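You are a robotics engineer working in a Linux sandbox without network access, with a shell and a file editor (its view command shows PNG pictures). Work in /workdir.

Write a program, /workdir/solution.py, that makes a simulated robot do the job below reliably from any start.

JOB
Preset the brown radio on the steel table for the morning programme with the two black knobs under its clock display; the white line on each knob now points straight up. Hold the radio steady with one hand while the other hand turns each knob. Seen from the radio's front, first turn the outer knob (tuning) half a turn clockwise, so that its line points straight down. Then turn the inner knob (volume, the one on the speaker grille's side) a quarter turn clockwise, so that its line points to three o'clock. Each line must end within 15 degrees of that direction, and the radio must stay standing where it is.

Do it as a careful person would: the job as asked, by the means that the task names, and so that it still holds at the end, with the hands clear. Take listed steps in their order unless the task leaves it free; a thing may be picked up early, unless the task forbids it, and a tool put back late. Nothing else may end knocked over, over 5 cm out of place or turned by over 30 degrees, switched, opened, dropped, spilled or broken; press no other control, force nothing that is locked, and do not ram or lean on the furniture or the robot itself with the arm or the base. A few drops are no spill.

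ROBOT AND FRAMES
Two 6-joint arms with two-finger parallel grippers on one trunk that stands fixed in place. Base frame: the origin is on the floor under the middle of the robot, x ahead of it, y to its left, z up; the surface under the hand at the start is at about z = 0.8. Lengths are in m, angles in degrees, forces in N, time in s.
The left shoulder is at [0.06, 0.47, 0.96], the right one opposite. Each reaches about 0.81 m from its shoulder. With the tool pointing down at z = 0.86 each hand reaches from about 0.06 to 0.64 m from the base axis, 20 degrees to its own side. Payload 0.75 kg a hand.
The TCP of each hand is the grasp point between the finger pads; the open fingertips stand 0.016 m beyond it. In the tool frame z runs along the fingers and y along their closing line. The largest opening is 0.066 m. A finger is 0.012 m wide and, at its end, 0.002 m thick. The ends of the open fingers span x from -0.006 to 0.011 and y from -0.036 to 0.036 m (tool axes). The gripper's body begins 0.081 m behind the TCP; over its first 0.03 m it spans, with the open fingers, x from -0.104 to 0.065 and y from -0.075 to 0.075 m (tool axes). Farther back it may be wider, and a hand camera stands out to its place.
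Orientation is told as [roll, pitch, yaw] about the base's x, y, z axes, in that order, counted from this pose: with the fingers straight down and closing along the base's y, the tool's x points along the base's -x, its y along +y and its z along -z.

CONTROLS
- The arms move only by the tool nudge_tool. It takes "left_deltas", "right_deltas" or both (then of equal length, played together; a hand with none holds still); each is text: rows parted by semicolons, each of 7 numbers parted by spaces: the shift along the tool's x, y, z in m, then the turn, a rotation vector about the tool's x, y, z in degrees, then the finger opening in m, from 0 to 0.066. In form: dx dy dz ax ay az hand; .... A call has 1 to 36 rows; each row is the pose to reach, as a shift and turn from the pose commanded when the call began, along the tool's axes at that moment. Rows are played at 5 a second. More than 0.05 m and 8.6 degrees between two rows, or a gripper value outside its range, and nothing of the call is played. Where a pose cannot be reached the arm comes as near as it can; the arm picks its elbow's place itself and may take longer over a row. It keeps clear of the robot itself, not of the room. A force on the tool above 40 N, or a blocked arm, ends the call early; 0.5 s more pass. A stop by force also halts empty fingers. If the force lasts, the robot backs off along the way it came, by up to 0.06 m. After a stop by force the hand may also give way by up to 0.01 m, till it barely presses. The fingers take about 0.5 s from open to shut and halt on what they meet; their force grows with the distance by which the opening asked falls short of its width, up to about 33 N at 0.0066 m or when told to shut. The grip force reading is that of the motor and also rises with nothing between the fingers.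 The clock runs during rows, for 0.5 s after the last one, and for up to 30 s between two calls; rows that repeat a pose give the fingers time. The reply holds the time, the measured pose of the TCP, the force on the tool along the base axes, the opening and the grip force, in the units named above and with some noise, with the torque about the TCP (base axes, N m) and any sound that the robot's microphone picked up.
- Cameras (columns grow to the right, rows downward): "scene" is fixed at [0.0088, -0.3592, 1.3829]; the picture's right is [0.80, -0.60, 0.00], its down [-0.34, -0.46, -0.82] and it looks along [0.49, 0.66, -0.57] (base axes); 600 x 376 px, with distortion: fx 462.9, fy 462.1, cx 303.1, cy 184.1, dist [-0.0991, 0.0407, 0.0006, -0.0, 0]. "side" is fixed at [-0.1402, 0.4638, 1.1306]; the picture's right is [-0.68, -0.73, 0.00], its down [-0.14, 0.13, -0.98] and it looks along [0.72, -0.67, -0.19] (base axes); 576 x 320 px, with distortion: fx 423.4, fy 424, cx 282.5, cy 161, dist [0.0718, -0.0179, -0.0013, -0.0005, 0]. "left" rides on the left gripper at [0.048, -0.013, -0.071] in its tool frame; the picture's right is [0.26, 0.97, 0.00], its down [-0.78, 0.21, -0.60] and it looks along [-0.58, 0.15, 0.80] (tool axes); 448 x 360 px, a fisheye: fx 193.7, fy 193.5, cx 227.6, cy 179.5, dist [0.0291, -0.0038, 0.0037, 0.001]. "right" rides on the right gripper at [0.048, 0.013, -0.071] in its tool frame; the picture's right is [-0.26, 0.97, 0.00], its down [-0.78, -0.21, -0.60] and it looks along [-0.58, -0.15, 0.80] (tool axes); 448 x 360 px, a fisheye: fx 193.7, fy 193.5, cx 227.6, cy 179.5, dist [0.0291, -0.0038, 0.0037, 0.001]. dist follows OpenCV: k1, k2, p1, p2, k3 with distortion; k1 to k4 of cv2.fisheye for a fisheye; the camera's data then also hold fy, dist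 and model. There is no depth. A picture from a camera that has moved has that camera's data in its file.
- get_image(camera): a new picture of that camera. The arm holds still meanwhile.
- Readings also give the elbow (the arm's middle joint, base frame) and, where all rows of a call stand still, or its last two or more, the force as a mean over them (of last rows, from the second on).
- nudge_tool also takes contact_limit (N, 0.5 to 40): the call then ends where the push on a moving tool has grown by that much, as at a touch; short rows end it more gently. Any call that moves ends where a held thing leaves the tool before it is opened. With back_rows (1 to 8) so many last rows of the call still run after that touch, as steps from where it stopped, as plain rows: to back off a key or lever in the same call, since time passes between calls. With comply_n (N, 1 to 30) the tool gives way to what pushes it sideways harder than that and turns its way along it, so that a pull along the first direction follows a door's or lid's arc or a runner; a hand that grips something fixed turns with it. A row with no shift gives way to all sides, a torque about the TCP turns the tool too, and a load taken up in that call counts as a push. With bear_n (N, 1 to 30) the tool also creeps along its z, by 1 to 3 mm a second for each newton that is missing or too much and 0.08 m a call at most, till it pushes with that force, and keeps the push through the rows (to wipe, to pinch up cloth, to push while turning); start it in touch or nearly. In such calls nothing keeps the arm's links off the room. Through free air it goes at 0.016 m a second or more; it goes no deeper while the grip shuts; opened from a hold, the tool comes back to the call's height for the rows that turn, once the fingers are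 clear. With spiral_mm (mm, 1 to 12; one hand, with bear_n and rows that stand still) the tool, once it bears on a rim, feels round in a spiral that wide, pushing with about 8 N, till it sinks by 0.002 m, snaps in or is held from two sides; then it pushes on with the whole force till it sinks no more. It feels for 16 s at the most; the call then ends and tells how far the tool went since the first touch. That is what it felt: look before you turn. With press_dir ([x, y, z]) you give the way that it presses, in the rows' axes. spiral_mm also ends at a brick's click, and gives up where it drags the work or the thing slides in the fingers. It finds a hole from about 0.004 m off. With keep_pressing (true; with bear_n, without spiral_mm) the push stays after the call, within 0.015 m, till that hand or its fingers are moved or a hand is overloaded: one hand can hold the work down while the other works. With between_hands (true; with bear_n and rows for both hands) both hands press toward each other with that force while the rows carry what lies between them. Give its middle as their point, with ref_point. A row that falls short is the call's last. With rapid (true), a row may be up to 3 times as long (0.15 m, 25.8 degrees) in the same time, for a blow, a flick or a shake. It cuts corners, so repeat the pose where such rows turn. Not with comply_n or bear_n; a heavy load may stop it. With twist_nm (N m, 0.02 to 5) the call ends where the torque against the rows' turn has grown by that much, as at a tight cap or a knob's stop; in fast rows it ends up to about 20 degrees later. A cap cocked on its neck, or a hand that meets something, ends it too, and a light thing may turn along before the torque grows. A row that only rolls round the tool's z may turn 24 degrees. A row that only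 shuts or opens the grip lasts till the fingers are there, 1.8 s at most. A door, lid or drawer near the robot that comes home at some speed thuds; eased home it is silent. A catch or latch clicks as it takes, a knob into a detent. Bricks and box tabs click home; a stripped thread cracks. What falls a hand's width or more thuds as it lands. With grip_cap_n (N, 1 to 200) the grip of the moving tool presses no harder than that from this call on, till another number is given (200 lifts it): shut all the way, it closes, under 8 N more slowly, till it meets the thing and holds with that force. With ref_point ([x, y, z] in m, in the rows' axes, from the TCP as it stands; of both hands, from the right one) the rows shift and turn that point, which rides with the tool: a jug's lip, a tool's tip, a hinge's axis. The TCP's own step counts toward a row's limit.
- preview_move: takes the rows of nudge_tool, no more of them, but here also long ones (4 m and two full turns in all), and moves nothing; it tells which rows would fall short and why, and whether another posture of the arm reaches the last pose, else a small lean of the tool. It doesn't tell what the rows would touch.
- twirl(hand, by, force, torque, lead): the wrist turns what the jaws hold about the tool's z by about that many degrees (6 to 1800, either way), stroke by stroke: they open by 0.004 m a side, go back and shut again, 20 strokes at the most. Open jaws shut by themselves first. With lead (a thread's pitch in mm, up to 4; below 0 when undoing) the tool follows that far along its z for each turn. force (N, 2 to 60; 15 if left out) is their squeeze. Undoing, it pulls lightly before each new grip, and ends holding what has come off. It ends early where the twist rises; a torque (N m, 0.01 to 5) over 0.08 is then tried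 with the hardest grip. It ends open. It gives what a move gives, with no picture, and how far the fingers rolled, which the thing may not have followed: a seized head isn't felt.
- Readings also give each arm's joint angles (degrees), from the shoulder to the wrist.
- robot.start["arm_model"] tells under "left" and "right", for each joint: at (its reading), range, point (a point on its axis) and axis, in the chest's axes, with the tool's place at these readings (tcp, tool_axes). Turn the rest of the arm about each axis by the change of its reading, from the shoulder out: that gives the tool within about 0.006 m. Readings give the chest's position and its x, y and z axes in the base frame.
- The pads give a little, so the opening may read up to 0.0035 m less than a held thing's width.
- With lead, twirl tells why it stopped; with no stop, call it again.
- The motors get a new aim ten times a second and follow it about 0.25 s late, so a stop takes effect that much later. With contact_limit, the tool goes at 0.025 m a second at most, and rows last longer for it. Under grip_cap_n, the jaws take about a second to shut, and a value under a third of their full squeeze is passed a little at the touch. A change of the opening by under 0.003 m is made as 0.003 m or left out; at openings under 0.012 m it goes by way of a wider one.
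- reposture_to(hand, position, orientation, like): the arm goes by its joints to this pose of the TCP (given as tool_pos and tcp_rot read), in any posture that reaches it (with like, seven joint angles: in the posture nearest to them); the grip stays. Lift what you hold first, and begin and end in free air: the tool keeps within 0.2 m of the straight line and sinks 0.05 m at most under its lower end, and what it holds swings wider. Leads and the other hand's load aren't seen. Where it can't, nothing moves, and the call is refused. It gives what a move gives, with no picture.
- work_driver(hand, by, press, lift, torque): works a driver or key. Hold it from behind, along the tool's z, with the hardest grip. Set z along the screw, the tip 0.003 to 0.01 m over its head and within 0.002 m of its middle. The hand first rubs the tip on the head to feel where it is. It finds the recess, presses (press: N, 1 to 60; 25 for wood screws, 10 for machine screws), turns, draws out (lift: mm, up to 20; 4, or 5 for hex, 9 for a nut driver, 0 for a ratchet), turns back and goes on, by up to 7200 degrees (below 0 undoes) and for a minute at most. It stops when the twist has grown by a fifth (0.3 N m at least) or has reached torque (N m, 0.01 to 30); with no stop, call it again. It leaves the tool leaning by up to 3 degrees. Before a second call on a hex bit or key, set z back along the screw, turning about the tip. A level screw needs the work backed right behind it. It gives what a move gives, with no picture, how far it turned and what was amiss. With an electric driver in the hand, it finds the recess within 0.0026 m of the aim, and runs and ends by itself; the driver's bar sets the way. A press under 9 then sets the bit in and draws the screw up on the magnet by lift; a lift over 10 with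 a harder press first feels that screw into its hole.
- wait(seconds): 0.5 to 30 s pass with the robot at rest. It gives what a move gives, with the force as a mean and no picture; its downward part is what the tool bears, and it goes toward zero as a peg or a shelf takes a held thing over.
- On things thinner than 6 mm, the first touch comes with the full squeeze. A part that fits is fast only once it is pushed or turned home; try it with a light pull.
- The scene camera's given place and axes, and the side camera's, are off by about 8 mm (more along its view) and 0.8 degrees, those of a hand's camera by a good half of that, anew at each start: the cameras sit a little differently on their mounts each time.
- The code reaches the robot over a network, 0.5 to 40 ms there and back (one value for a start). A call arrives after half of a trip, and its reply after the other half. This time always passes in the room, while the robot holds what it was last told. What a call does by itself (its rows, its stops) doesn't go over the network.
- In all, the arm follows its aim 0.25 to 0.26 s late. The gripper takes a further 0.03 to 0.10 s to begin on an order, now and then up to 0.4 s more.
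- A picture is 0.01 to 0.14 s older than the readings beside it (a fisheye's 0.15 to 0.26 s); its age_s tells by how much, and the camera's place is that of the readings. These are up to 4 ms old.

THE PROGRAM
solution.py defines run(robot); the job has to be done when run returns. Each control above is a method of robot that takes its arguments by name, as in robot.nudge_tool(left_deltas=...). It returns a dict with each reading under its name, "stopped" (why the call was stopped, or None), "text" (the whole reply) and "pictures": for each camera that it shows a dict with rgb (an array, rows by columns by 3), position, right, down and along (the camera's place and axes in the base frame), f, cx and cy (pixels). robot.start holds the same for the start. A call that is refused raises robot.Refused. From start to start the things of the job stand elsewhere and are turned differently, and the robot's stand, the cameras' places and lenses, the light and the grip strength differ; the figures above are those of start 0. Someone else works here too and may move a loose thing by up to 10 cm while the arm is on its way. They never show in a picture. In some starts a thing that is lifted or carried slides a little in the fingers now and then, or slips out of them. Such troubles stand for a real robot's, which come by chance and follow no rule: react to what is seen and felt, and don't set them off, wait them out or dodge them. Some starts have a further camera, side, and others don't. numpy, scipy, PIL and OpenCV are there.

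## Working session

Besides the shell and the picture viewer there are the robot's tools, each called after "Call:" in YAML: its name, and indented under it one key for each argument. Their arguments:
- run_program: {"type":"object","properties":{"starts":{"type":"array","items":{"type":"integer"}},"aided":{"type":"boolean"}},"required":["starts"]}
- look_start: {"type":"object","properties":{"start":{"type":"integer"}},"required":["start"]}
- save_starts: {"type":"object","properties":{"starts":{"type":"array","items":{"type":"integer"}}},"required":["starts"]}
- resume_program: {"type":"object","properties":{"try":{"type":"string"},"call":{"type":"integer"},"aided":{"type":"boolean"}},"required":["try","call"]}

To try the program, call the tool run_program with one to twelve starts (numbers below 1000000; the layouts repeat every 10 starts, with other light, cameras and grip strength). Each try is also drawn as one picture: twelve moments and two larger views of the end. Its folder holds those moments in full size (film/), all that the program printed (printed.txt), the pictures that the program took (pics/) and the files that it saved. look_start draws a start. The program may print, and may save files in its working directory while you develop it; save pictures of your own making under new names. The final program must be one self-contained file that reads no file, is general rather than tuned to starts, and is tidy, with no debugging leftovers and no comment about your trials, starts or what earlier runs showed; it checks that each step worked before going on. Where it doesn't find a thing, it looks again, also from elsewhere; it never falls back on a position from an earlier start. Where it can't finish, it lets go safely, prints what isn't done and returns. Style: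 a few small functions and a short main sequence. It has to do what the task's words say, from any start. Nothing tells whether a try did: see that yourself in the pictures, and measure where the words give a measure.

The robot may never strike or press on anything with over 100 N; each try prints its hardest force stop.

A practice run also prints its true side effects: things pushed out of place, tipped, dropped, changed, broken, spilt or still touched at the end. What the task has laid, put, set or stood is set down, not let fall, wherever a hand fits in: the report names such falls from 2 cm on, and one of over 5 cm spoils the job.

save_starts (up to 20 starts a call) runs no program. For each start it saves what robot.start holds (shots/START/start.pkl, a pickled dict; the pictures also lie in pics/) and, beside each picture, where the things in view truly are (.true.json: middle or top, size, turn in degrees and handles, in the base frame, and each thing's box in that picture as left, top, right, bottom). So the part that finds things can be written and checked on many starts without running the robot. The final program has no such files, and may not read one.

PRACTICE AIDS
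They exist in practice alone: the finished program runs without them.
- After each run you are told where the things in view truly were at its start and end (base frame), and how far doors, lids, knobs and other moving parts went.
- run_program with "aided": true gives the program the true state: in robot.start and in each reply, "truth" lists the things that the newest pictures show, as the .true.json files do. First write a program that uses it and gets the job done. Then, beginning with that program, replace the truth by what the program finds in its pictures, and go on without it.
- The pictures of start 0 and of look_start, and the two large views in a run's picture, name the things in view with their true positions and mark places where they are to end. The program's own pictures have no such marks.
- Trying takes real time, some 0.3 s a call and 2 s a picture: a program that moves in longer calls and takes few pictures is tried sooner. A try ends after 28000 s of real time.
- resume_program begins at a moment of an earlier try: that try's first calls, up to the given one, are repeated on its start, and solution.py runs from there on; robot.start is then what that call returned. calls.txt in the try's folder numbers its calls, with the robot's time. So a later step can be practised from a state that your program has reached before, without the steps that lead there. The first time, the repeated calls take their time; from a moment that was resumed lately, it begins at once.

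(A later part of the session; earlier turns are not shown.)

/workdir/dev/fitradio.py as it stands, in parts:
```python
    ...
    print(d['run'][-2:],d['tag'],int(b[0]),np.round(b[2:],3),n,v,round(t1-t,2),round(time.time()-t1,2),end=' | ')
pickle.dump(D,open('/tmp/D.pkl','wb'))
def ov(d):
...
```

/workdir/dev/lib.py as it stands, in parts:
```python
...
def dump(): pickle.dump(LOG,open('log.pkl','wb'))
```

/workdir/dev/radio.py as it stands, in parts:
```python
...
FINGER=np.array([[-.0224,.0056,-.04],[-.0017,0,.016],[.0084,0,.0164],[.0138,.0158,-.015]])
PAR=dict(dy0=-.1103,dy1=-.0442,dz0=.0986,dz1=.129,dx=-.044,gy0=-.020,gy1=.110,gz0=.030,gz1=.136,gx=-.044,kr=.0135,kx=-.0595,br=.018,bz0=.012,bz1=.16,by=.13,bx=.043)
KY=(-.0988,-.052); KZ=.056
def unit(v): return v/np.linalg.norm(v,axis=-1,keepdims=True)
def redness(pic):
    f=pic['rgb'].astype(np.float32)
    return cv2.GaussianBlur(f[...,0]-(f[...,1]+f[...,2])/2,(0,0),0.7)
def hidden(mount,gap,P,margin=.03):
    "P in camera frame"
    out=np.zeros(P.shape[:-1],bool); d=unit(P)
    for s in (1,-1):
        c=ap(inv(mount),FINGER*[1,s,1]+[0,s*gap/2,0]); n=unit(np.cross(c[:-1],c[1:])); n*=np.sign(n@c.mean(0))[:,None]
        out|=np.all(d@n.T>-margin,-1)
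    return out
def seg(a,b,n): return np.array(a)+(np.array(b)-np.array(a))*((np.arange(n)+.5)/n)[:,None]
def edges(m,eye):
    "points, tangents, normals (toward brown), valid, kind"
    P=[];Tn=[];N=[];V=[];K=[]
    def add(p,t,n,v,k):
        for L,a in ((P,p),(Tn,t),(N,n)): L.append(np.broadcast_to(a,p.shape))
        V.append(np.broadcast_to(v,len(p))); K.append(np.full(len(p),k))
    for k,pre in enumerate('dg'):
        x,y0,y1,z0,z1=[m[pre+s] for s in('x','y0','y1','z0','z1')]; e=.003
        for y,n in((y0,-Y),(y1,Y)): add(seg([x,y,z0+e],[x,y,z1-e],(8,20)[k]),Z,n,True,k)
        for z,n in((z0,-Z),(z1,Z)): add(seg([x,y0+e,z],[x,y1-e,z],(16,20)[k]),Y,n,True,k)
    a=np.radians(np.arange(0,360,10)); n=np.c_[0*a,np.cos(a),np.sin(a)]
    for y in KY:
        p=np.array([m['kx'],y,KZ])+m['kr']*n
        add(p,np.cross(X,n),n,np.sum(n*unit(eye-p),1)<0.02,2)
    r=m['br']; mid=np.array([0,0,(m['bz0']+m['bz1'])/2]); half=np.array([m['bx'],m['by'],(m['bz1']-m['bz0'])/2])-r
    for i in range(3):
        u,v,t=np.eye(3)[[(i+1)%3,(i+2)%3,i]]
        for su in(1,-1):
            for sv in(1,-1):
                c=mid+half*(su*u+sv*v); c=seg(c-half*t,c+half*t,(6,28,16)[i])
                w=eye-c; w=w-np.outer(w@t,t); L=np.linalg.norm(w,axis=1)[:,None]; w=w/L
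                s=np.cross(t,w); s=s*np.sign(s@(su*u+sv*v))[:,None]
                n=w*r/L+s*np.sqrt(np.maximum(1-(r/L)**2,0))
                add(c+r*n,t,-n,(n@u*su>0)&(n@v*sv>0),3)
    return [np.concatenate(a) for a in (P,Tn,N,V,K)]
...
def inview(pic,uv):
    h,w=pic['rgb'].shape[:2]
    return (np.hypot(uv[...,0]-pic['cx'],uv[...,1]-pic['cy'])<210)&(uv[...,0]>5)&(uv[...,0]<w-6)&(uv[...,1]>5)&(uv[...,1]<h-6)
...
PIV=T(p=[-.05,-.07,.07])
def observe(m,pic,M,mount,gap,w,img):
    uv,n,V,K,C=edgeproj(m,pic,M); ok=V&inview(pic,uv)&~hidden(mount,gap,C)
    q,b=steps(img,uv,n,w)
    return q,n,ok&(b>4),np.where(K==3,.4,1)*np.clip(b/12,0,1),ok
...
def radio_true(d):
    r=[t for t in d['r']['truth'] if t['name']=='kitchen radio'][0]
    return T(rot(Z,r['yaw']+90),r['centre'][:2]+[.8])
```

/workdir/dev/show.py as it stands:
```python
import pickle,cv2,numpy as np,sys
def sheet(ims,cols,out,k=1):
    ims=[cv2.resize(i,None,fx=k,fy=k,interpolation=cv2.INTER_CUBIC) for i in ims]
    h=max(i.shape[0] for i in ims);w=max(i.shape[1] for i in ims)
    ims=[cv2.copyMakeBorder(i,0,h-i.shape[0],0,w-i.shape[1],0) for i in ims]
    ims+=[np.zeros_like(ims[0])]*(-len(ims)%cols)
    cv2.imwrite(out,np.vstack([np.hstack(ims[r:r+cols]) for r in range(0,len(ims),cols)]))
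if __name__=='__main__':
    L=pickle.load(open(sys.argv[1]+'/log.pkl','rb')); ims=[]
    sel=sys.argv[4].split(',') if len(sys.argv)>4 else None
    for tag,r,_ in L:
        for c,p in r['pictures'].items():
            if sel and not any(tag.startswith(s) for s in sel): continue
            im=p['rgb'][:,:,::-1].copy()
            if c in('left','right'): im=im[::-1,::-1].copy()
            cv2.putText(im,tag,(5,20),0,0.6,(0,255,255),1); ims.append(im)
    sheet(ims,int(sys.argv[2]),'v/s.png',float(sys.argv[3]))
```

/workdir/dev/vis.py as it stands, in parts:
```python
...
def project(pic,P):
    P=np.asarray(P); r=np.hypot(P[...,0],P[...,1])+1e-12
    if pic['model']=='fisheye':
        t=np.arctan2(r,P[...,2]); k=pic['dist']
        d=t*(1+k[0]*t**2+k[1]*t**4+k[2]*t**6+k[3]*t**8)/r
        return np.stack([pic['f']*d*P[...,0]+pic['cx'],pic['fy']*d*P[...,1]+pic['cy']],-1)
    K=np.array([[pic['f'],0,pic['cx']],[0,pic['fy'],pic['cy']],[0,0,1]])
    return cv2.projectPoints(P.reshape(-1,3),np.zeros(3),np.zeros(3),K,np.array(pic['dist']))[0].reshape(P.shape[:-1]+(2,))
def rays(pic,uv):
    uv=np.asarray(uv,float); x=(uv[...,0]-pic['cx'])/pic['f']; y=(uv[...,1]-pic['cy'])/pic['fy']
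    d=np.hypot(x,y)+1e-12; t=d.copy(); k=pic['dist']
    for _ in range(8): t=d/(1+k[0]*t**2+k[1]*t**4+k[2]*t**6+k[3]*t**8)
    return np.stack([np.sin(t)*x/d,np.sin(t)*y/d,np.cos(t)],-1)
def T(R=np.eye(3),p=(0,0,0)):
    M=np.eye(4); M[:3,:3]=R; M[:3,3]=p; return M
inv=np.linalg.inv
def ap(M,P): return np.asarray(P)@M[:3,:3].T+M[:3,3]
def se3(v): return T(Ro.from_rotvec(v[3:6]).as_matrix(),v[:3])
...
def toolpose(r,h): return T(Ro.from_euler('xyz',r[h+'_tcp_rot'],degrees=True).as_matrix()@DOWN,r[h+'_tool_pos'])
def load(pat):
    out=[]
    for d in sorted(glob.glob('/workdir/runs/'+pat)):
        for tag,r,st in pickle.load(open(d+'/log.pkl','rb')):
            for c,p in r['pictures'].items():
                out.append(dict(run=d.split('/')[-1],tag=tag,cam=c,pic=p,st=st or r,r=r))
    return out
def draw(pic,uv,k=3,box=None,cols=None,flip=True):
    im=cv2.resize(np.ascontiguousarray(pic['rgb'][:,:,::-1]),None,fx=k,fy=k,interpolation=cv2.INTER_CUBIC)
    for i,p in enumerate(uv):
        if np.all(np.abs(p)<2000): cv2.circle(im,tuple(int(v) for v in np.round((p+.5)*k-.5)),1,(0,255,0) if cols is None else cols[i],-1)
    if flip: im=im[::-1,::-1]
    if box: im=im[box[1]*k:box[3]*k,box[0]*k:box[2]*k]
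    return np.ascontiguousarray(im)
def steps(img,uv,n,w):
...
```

View /workdir/v/a.png

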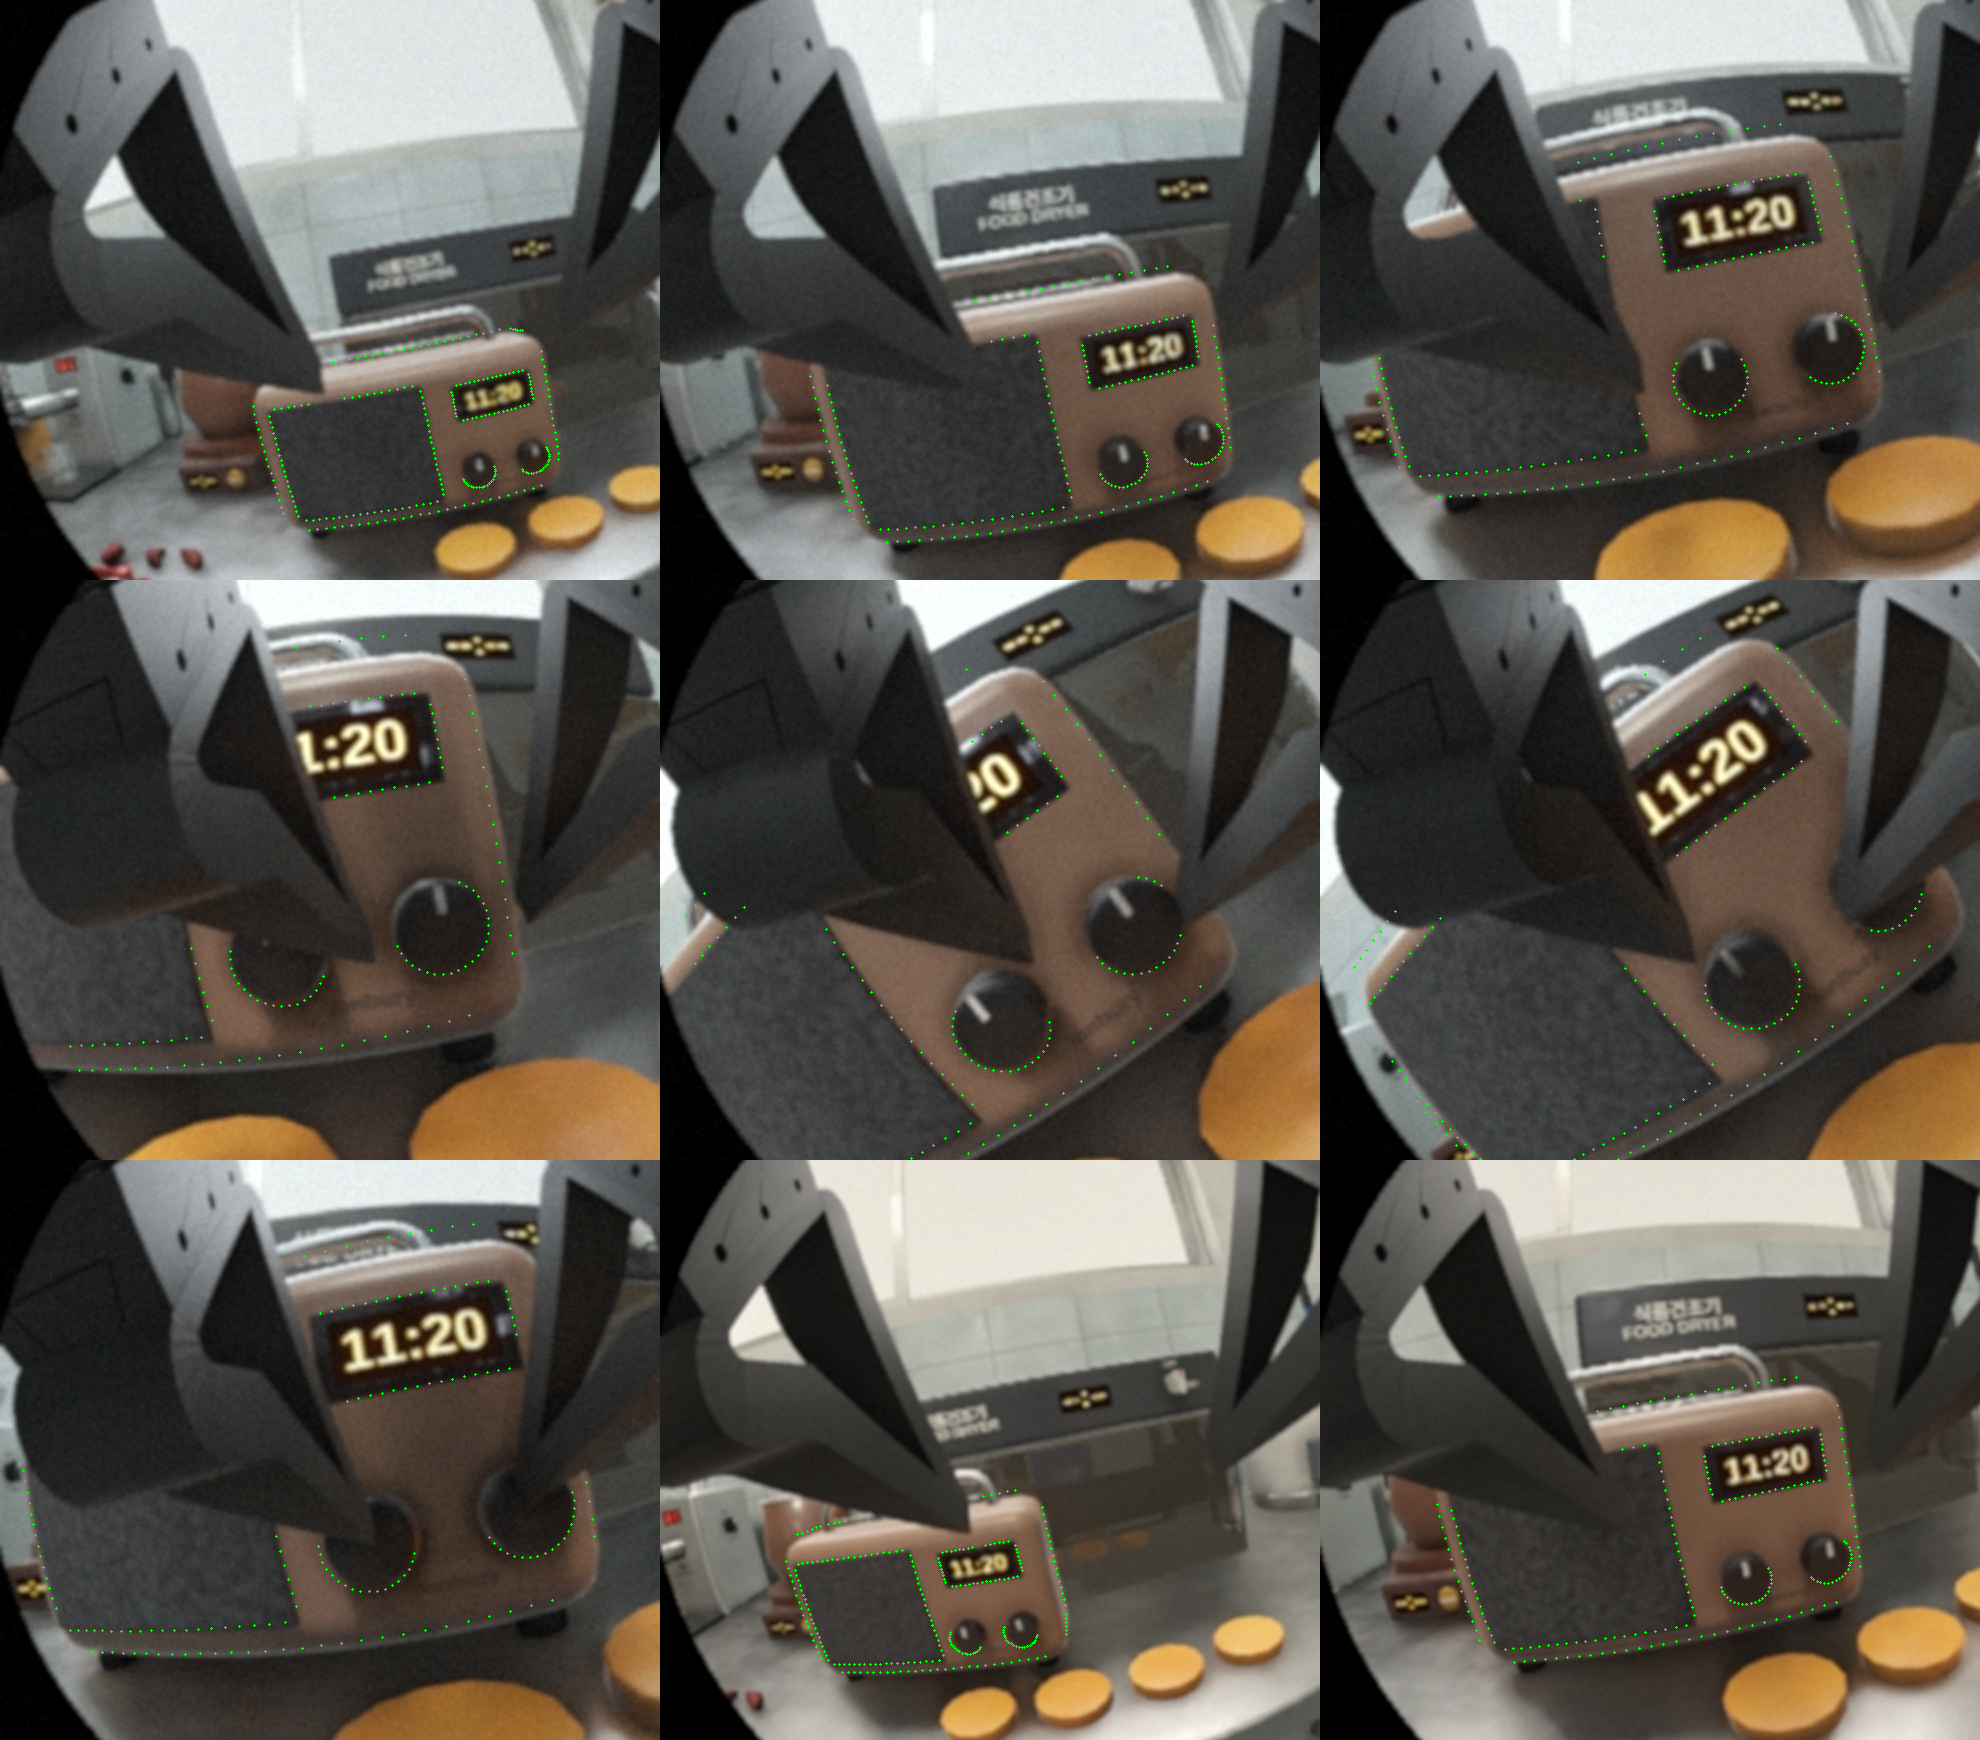

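```bash
cd /workdir && python3 - <<'E'
s=open('dev/radio.py').read()
s=s.replace("        add(p,np.cross(X,n),n,np.sum(n*unit(eye-p),1)<0.02,2)\n","""        ns=unit(n+X*(m['kr']-m['kr2'])/(-.043-m['kx'])); side=np.sum(ns*unit(eye-p),1)
        add(p,np.cross(X,n),n,side<0.0,2)
        add(np.array([-.043,y,KZ])+m['kr2']*n,np.cross(X,n),n,side>0.0,4)
""").replace("kr=.0135,","kr=.0135,kr2=.014,").replace("bz0=.012,bz1=.16,","bz0=.010,bz1=.154,")
open('dev/radio.py','w').write(s)
E
cat > dev/ba.py <<'E'
import sys,time; sys.path.insert(0,'dev')
from radio import *
from scipy.sparse import lil_matrix
D=pickle.load(open('/tmp/D.pkl','rb')); m=dict(PAR); names=[k for k in m if k not in('bx',)]
pri={'by':.0003,'dx':.001,'gx':.001}
for d in D: d['img']=redness(d['pic'])
for w in (7,5,3,3,2,2):
    for d in D: d['o']=observe(m,d['pic'],d['M'],d['mount'],d['gap'],w,d['img'])
    n0=len(names); x0=np.r_[[m[k] for k in names],np.zeros(6*len(D))]
    def res(d,mm,v):
        q,n,ok,wt,_=d['o']; M=d['M']@PIV@se3(v)@inv(PIV)
        P=edges(mm,inv(d['M'])[:3,3])[0][ok]
        return np.sum((project(d['pic'],ap(M,P))-q[ok])*n[ok],1),wt[ok]
    x=x0.copy()
    for it in range(4):
        mm={**m,**dict(zip(names,x))}; H=np.zeros((len(x),)*2); g=np.zeros(len(x))
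        for i,d in enumerate(D):
            v=x[n0+6*i:n0+6*i+6]; e,wt=res(d,mm,v)
            J=np.array([(res(d,{**mm,k:mm[k]+1e-5},v)[0]-e)/1e-5 for k in names]+[(res(d,mm,v+1e-5*u)[0]-e)/1e-5 for u in np.eye(6)]).T
            W=wt**2/.16/(1+(e/(w*.3))**2); idx=np.r_[np.arange(n0),n0+6*i+np.arange(6)]
            H[np.ix_(idx,idx)]+=J.T@(J*W[:,None]); g[idx]+=J.T@(W*e)
        for j,k in enumerate(names): s=pri.get(k,.005); H[j,j]+=1/s**2; g[j]+=(x[j]-PAR[k])/s**2
        x-=np.linalg.solve(H,g)
    m.update(zip(names,x))
    for i,d in enumerate(D): d['M']=d['M']@PIV@se3(x[n0+6*i:n0+6*i+6])@inv(PIV)
    print(w,{k:round(float(v)*1000,2) for k,v in m.items()}) if w==2 else 0
E=[];KK=[]
for d in D:
    E.append(res(d,m,np.zeros(6))[0]); KK.append(edges(m,inv(d['M'])[:3,3])[4][d['o'][2]])
E=np.concatenate(E);KK=np.concatenate(KK)
for k in range(5): print(k,(KK==k).sum(),np.median(E[KK==k]).round(2),np.percentile(abs(E[KK==k]),[50,90]).round(2))
pickle.dump((m,D),open('/tmp/ba.pkl','wb'))
for d in D:
    if d['run'][-2:] in('22','24') and d['tag'][0] in 'tv': continue
    Tt=radio_true(d)@inv(d['M'])@inv(d['mount']); Tr=toolpose(d['st'],'right')
    print(d['run'][-2:],d['tag'].ljust(4),((Tt[:3,3]-Tr[:3,3])*1000).round(1),np.degrees(Ro.from_matrix(Tt[:3,:3]@Tr[:3,:3].T).as_rotvec()).round(1))
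E
python3 dev/ba.py
```

```text
2 {'dy0': -108.86, 'dy1': -42.33, 'dz0': 99.02, 'dz1': 130.62, 'dx': -40.68, 'gy0': -19.12, 'gy1': 112.34, 'gz0': 28.0, 'gz1': 136.85, 'gx': -41.14, 'kr': 12.98, 'kr2': 13.52, 'kx': -55.72, 'br': 19.51, 'bz0': 12.62, 'bz1': 151.28, 'by': 128.88, 'bx': 43.0}
2 {'dy0': -108.86, 'dy1': -42.33, 'dz0': 99.02, 'dz1': 130.62, 'dx': -40.67, 'gy0': -19.12, 'gy1': 112.34, 'gz0': 28.0, 'gz1': 136.85, 'gx': -41.13, 'kr': 12.98, 'kr2': 13.52, 'kx': -55.71, 'br': 19.53, 'bz0': 12.6, 'bz1': 151.28, 'by': 128.88, 'bx': 43.0}
0 1540 0.0 [0.12 0.39]
1 1822 0.02 [0.11 0.41]
2 1094 0.07 [0.33 0.99]
3 1643 -0.02 [0.48 1.12]
4 995 0.05 [0.27 0.81]
20 far  [-1.1 -1.7 -3.3] [0.1 2.9 1. ]
20 mid  [-2.5 -0.8 -5.3] [-0.   2.4  0.5]
20 near [-3.  -2.1 -3.9] [ 0.3  3.  -0.3]
20 t0   [-3.8 -3.2 -5.6] [ 0.4  2.9 -0.6]
20 t25  [-3.  -5.6 -5.6] [ 0.   2.4 -0.8]
20 v25  [-2.3 -4.4 -4.9] [ 0.1  2.7 -0.5]
20 v0   [-2.1 -2.6 -5.5] [0.5 2.7 0.2]
21 far  [2.3 4.7 9.5] [-1.7 -1.4  1.7]
21 mid  [0.4 5.9 7.4] [-2.  -1.7  1.5]
21 near [0.2 7.6 5.9] [-2.  -1.8  2. ]
21 t0   [0.5 7.4 4.5] [-2.2 -1.8  2.1]
21 t25  [-0.9  9.1  4. ] [-1.9 -2.1  2. ]
21 v25  [-0.6  8.1  4.6] [-2.  -2.4  2.2]
21 v0   [0.3 6.8 5.1] [-2.2 -2.   1.7]
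22 far  [ 8.6 -5.9  9.4] [-1.2 -2.3  0.5]
22 mid  [ 7.8 -1.8  6.3] [-1.8 -2.2 -0.1]
22 near [8.2 0.1 6.3] [-1.7 -2.2 -0. ]
24 far  [ 11.6 -16.   -0.4] [-2.1  2.5 -2.2]
24 mid  [  8.6 -13.   -5.2] [-1.7  3.3 -1.8]
24 near [  9.6 -16.   -5.5] [-1.7  2.1 -2.9]
27 far  [ 2.1 -2.8  8.4] [-0.1  0.5  0.8]
27 mid  [-3.9 -0.7  4.4] [-0.5  0.3 -0. ]
27 near [-2.7 -0.   4.5] [-0.2  0.3  0. ]
27 t0   [-2.2 -0.2  3.6] [-0.1  0.3  0.5]
27 t25  [-1.4 -1.   3.7] [-0.1 -0.4 -0.2]
27 v25  [-1.5 -0.9  4.8] [-0.1 -0.2  0. ]
27 v0   [-2.4 -0.4  3.3] [-0.2  0.4  0.2]
29 far  [ 2.7 -4.2  2.4] [ 2.5  1.6 -0.2]
29 mid  [-0.2 -1.9  0. ] [ 2.4  1.2 -0.6]
29 near [-0.4 -1.3 -0.1] [ 2.7  1.5 -0.8]
29 t0   [  1.8  -1.6 -12.5] [  2.8 -21.7   1.2]
29 t25  [-0.3 -1.8 -0.9] [ 2.6  1.9 -1. ]
29 v25  [-0.2 -1.6  0. ] [ 2.6  1.8 -0.7]
29 v0   [0.3 0.1 1. ] [ 3.   1.1 -0.8]
```

```bash
cd /workdir && python3 - <<'E'
s=open('dev/radio.py').read()
s=s.replace("np.array([-.043,y,KZ])","np.array([m['kx2'],y,KZ])").replace("(-.043-m['kx'])","(m['kx2']-m['kx'])")
s=s.replace(s[s.index("PAR=dict"):s.index("KY=")],"PAR=dict(dy0=-.10886,dy1=-.04233,dz0=.099,dz1=.1306,dx=-.0436,gy0=-.0191,gy1=.1123,gz0=.028,gz1=.13685,gx=-.044,kr=.013,kr2=.0135,kx=-.0587,kx2=-.046,br=.0195,bz0=.0126,bz1=.1513,by=.129,bx=.043)\n")
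open('dev/radio.py','w').write(s)
s=open('dev/ba.py').read()
s=s.replace("if k not in('bx',)","if k not in('gx',)").replace("D=pickle.load(open('/tmp/D.pkl','rb'))","D=[d for d in pickle.load(open('/tmp/ba.pkl','rb'))[1] if d['run'][-2:]+d['tag']!='29t0']").replace("pickle.dump((m,D),open('/tmp/ba.pkl'","pickle.dump((m,D),open('/tmp/ba2.pkl'").replace("'by':.0003,","")
s=s[:s.index("for d in D:\n    if d['run']")]
open('dev/ba.py','w').write(s)
E
python3 dev/ba.py; cat > /tmp/g.py <<'E'
import sys; sys.path.insert(0,'dev')
from radio import *
m,D=pickle.load(open('/tmp/ba2.pkl','rb')); ims=[]
for d in D:
    if d['tag'] in('mid','far') and d['run'][-2:] in('20','21','22'):
        y,z=np.meshgrid(np.arange(.14,-.14,-.0003),np.arange(.21,.13,-.0003))
        uv=project(d['pic'],ap(d['M'],np.stack([y*0,y,z],-1))).astype(np.float32)
        im=cv2.remap(d['pic']['rgb'][:,:,::-1],uv,None,cv2.INTER_CUBIC)
        for zz in (.192,.184,.176): im[int((.21-zz)/.0003),::6]=(0,255,0)
        for yy in (-.08,.08,0): im[::6,int((.14-yy)/.0003)]=(0,255,0)
        ims.append(im)
sheet(ims,2,'v/a.png')
E
python3 /tmp/g.py
```

```text
2 {'dy0': -108.79, 'dy1': -42.34, 'dz0': 98.98, 'dz1': 130.55, 'dx': -43.78, 'gy0': -19.14, 'gy1': 112.02, 'gz0': 27.99, 'gz1': 136.73, 'gx': -44.0, 'kr': 12.97, 'kr2': 13.55, 'kx': -58.64, 'kx2': -46.31, 'br': 10.64, 'bz0': 13.8, 'bz1': 150.23, 'by': 127.8, 'bx': 41.38}
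2 {'dy0': -108.79, 'dy1': -42.34, 'dz0': 98.99, 'dz1': 130.55, 'dx': -43.78, 'gy0': -19.14, 'gy1': 112.03, 'gz0': 27.99, 'gz1': 136.73, 'gx': -44.0, 'kr': 12.97, 'kr2': 13.55, 'kx': -58.64, 'kx2': -46.31, 'br': 10.61, 'bz0': 13.8, 'bz1': 150.22, 'by': 127.8, 'bx': 41.38}
0 1529 0.0 [0.12 0.39]
1 1805 0.02 [0.11 0.4 ]
2 1059 0.06 [0.32 0.98]
3 1688 0.04 [0.43 1.01]
4 997 0.05 [0.27 0.83]
```

View /workdir/v/a.png

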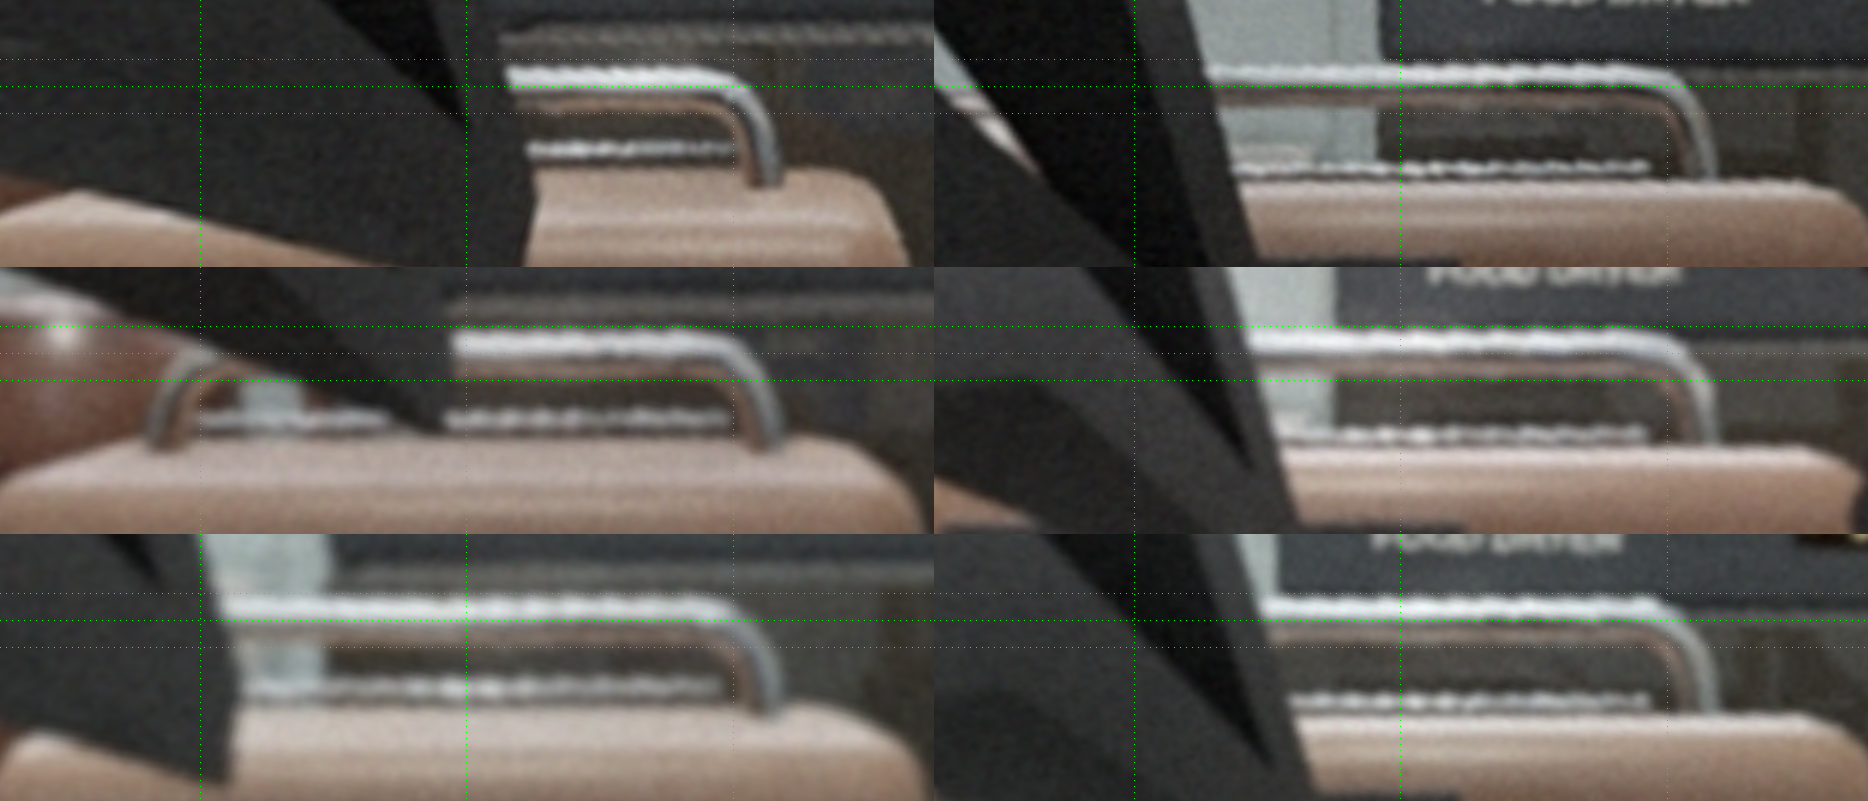

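```bash
cd /workdir && cat > /tmp/g.py <<'E'
import sys; sys.path.insert(0,'dev')
from radio import *
D=[d for d in load('003*') if d['tag'][0]=='h' and d['run'][-2:] in('20','21','27')]
a=[];b=[]
for d in D:
    a.append(draw(d['pic'],[],2,(130,130,290,360)))
    c=np.clip(redness(d['pic'])*3+40,0,255).astype(np.uint8)
    b.append(draw({'rgb':np.dstack([c]*3)},[],2,(130,130,290,360)))
sheet(a+b,6,'v/a.png')
E
python3 /tmp/g.py
```

```text
(no output)
```

View /workdir/v/a.png

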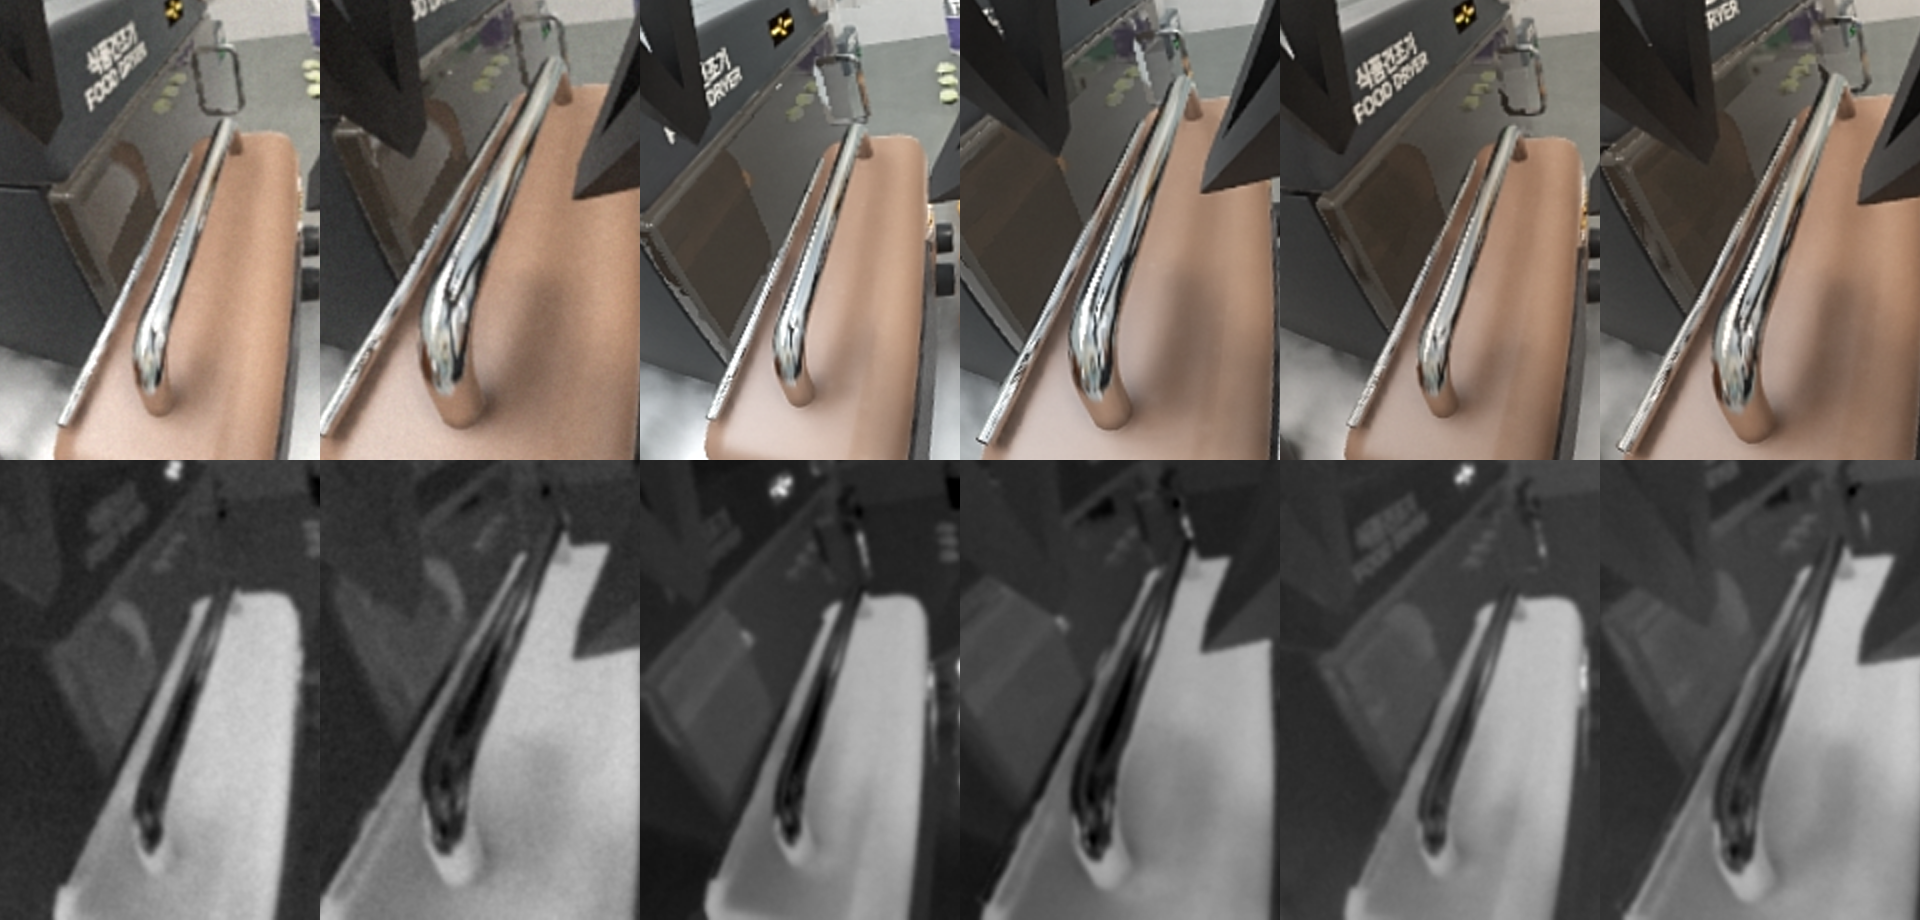

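```bash
cd /workdir && cat > dev/radio2.py <<'E'
from vis import *
from radio import FINGER,KY,KZ,unit,redness,hidden,seg,inview,radio_true
PAR=dict(dy0=-.1088,dy1=-.0423,dz0=.099,dz1=.1305,dx=-.044,gy0=-.0191,gy1=.112,gz0=.028,gz1=.1367,gx=-.044,kr=.013,kr2=.0135,kx=-.0587,kx2=-.0463,br=.0106,bz0=.0138,bz1=.1502,by=.1278,bx=.0414,hr=.0055,ax=.028,az=.161,ar=.003)
def flank(c,t,r,side,eye):
    w=eye-c; w=w-np.outer(w@t,t); L=np.linalg.norm(w,axis=1)[:,None]; w=w/L
    s=np.cross(t,w); s=s*np.sign(s@side)[:,None]
    return w*r/L+s*np.sqrt(np.maximum(1-(r/L)**2,0))
def edges(m,eye):
    P=[];Tn=[];N=[];V=[];K=[]
    def add(p,t,n,v,k):
        for L,a in ((P,p),(Tn,t),(N,n)): L.append(np.broadcast_to(a,p.shape))
        V.append(np.broadcast_to(v,len(p))); K.append(np.full(len(p),k))
    facing=lambda p:-unit(eye-p)[:,0]
    for k,pre in enumerate('dg'):
        x,y0,y1,z0,z1=[m[pre+s] for s in('x','y0','y1','z0','z1')]; e=.003
        for y,n in((y0,-Y),(y1,Y)): p=seg([x,y,z0+e],[x,y,z1-e],(8,20)[k]); add(p,Z,n,facing(p)>.25,k)
        for z,n in((z0,-Z),(z1,Z)): p=seg([x,y0+e,z],[x,y1-e,z],(16,20)[k]); add(p,Y,n,facing(p)>(0 if k and z==z1 else .25),k)
    a=np.radians(np.arange(0,360,10)); n=np.c_[0*a,np.cos(a),np.sin(a)]
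    for y in KY:
        p=np.array([m['kx'],y,KZ])+m['kr']*n; side=np.sum(unit(n-X*.04)*unit(eye-p),1); f=facing(p)>.6
        add(p,np.cross(X,n),n,f&(side<0.0),2)
        add(np.array([m['kx2'],y,KZ])+m['kr2']*n,np.cross(X,n),n,f&(side>0.0),4)
    r=m['br']; mid=np.array([0,0,(m['bz0']+m['bz1'])/2]); half=np.array([m['bx'],m['by'],(m['bz1']-m['bz0'])/2])-r
    for i in range(3):
        u,v,t=np.eye(3)[[(i+1)%3,(i+2)%3,i]]
        for su in(1,-1):
            for sv in(1,-1):
                if i==1 and sv==1: continue
                c=mid+half*(su*u+sv*v); c=seg(c-.8*half*t,c+.8*half*t,(8,24,14)[i]); n=flank(c,t,r,su*u+sv*v,eye)
                ok=(n@u*su>0)&(n@v*sv>0)&((c[:,2]>.13)|(facing(c)>.25))
                add(c+r*n,t,-n,ok,3)
    for k,x,z,r,y0,y1,sides in((5,0,.184,m['hr'],-.065,.065,(X,-X)),(6,m['ax'],m['az'],m['ar'],-.07,.10,(-X,))):
        for s in sides:
            c=seg([x,y0,z],[x,y1,z],24); n=flank(c,Y,r,s,eye); p=c+r*n; d=unit(p-eye); hit=p+d*((.153-p[:,2])/d[:,2])[:,None]
            add(p,Y,n,(eye[2]>.22)&(hit[:,0]>-.035)&(hit[:,0]<(.022 if k==5 else .04))&(abs(hit[:,1])<.12),k)
    return [np.concatenate(a) for a in (P,Tn,N,V,K)]
def edgeproj(m,pic,M):
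    P,Tn,N,V,K=edges(m,inv(M)[:3,3]); C=ap(M,P)
    uv=project(pic,C); t=unit(project(pic,ap(M,P+Tn*1e-4))-uv); n=np.c_[-t[:,1],t[:,0]]
    n*=np.sign(np.sum(n*(project(pic,ap(M,P+N*1e-4))-uv),1))[:,None]
    return uv,n,V,K,C
def brown(pic,mount,gap):
    f=cv2.GaussianBlur(pic['rgb'].astype(np.float32),(0,0),1.2)+4; r,g,b=f[...,0],f[...,1],f[...,2]
    B=np.clip((r-(g+b)/2)/(r+10)/.25,0,1)*(g/b<1.6)*np.clip((r-35)/20,0,1)
    uv=np.dstack(np.meshgrid(np.arange(B.shape[1]),np.arange(B.shape[0])))
    return np.where(inview(pic,uv)&~hidden(mount,gap,rays(pic,uv),0.01),B,np.nan).astype(np.float32)
def shift_search(m,pic,B,M,reach):
    uv,n,V,K,C=edgeproj(m,pic,M); V=V&inview(pic,uv); uv,n=uv[V],n[V]
    if V.sum()<30: return 0,M
    pad=reach+5; Bp=np.pad(B,pad,constant_values=np.nan); W=np.lib.stride_tricks.sliding_window_view(Bp,(2*reach+1,)*2)
    a,b=[np.round(uv+s*n).astype(int)+5 for s in(3,-3)]
    S=np.nansum(W[a[:,1],a[:,0],::2,::2]-W[b[:,1],b[:,0],::2,::2],0); i,j=np.unravel_index(S.argmax(),S.shape)
    c=uv.mean(0); r0,r1=rays(pic,[c,c+2*np.array([j,i])-reach]); d=np.median(np.linalg.norm(C[V],axis=1))
    return S[i,j],T(p=(r1-r0)*d)@M
PIV=T(p=[-.03,-.04,.11])
def observe(m,pic,M,mount,gap,w,img):
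    uv,n,V,K,C=edgeproj(m,pic,M); ok=V&inview(pic,uv)&~hidden(mount,gap,C)
    q,b=steps(img,uv,n,w)
    return q,n,ok&(b>4),np.where(K==3,.4,np.where(K>1,.6,1))*np.clip(b/12,0,1),ok
def refine(m,pic,M,mount,gap,prior,sig,ws=(8,5,3,2,2)):
    img=redness(pic)
    for w in ws:
        q,n,ok,wt,vis=observe(m,pic,M,mount,gap,w,img)
        P=edges(m,inv(M)[:3,3])[0][ok]
        def f(x):
            M1=M@PIV@se3(x)@inv(PIV)
            e=np.sum((project(pic,ap(M1,P))-q[ok])*n[ok],1)*wt[ok]
            return np.r_[e/(1+(e/(w*.4))**2)**.35/(w*.3),x[:3]/.02,Ro.from_matrix(prior[:3,:3].T@M1[:3,:3]).as_rotvec()/np.radians(sig)]
        x=least_squares(f,np.zeros(6),x_scale=.001,method='lm').x; M=M@PIV@se3(x)@inv(PIV)
    e=np.sum((project(pic,ap(M,P))-q[ok])*n[ok],1)
    return M,(np.abs(e)<1.2).sum(),vis.sum()
def ov(m,d,box=(0,40,330,330)):
    uv,n,V,K,C=edgeproj(m,d['pic'],d['M']); ok=V&inview(d['pic'],uv)&~hidden(d['mount'],d['gap'],C)
    return draw(d['pic'],uv[ok],2,box)
E
cat > /tmp/l.py <<'E'
import sys,time; sys.path.insert(0,'dev')
from radio2 import *
mounts=pickle.load(open('dev/mounts.pkl','rb'))
D=[d for d in load('003*') if d['tag'][0]=='h']
m=dict(PAR)
for d in D:
    d['mount']=mounts[d['run'],'left']; d['gap']=d['st']['left_finger_gap']; t=time.time()
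    M=inv(toolpose(d['st'],'left')@d['mount'])@radio_true(d); B=brown(d['pic'],d['mount'],d['gap'])
    s,M1=max((shift_search(m,d['pic'],B,M@T(p=[0,0,dz]),30) for dz in(-.015,0,.015)),key=lambda a:a[0])
    s,M1=shift_search(m,d['pic'],B,M1,8)
    d['M'],n,v=refine(m,d['pic'],M1,d['mount'],d['gap'],M,2)
    Tt=radio_true(d)@inv(d['M'])@inv(d['mount']); Tr=toolpose(d['st'],'left')
    print(d['run'][-2:],d['tag'],int(s),n,v,round(time.time()-t,2),((Tt[:3,3]-Tr[:3,3])*1000).round(1),np.degrees(Ro.from_matrix(Tt[:3,:3]@Tr[:3,:3].T).as_rotvec()).round(1))
pickle.dump(D,open('/tmp/DL.pkl','wb'))
sheet([ov(m,d,(130,130,300,360)) for d in D],6,'v/a.png')
E
python3 /tmp/l.py
```

```text
20 h0.09 40 92 97 0.19 [ 6.4  4.5 -2.9] [-1.8  5.2  0.6]
20 h0.04 35 62 65 0.14 [ 5.1 -7.6 -6.1] [-1.   3.9  1.1]
21 h0.09 44 95 98 0.15 [ 5.5 -2.   1.9] [-2.3  2.8 -1.2]
21 h0.04 44 63 66 0.13 [  3.6 -14.4  -1.6] [-1.4  1.3 -0.6]
22 h0.09 36 68 71 0.13 [ 3.6 -7.2 -3.6] [2.1 2.4 0.6]
22 h0.04 25 57 69 0.16 [ 0.8  1.8 -3. ] [1.1 1.4 0.4]
24 h0.09 34 95 98 0.15 [ 6.1 -2.5 -4.6] [ 1.4  0.9 -1.2]
24 h0.04 21 59 64 0.13 [  2.4 -15.3  -7.8] [ 2.1 -0.4 -1.2]
27 h0.09 46 94 98 0.14 [ 4.9 -2.6  1.7] [-2.4  2.5  1.8]
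27 h0.04 25 61 65 0.14 [  3.9 -15.9  -2.6] [-1.5  1.5  2. ]
29 h0.09 47 75 79 0.14 [ 5.5 -4.9 -1.4] [-0.4  4.6  0.1]
29 h0.04 37 63 67 0.12 [ 4.6 -7.4 -5.2] [-0.7  3.3 -0. ]
```

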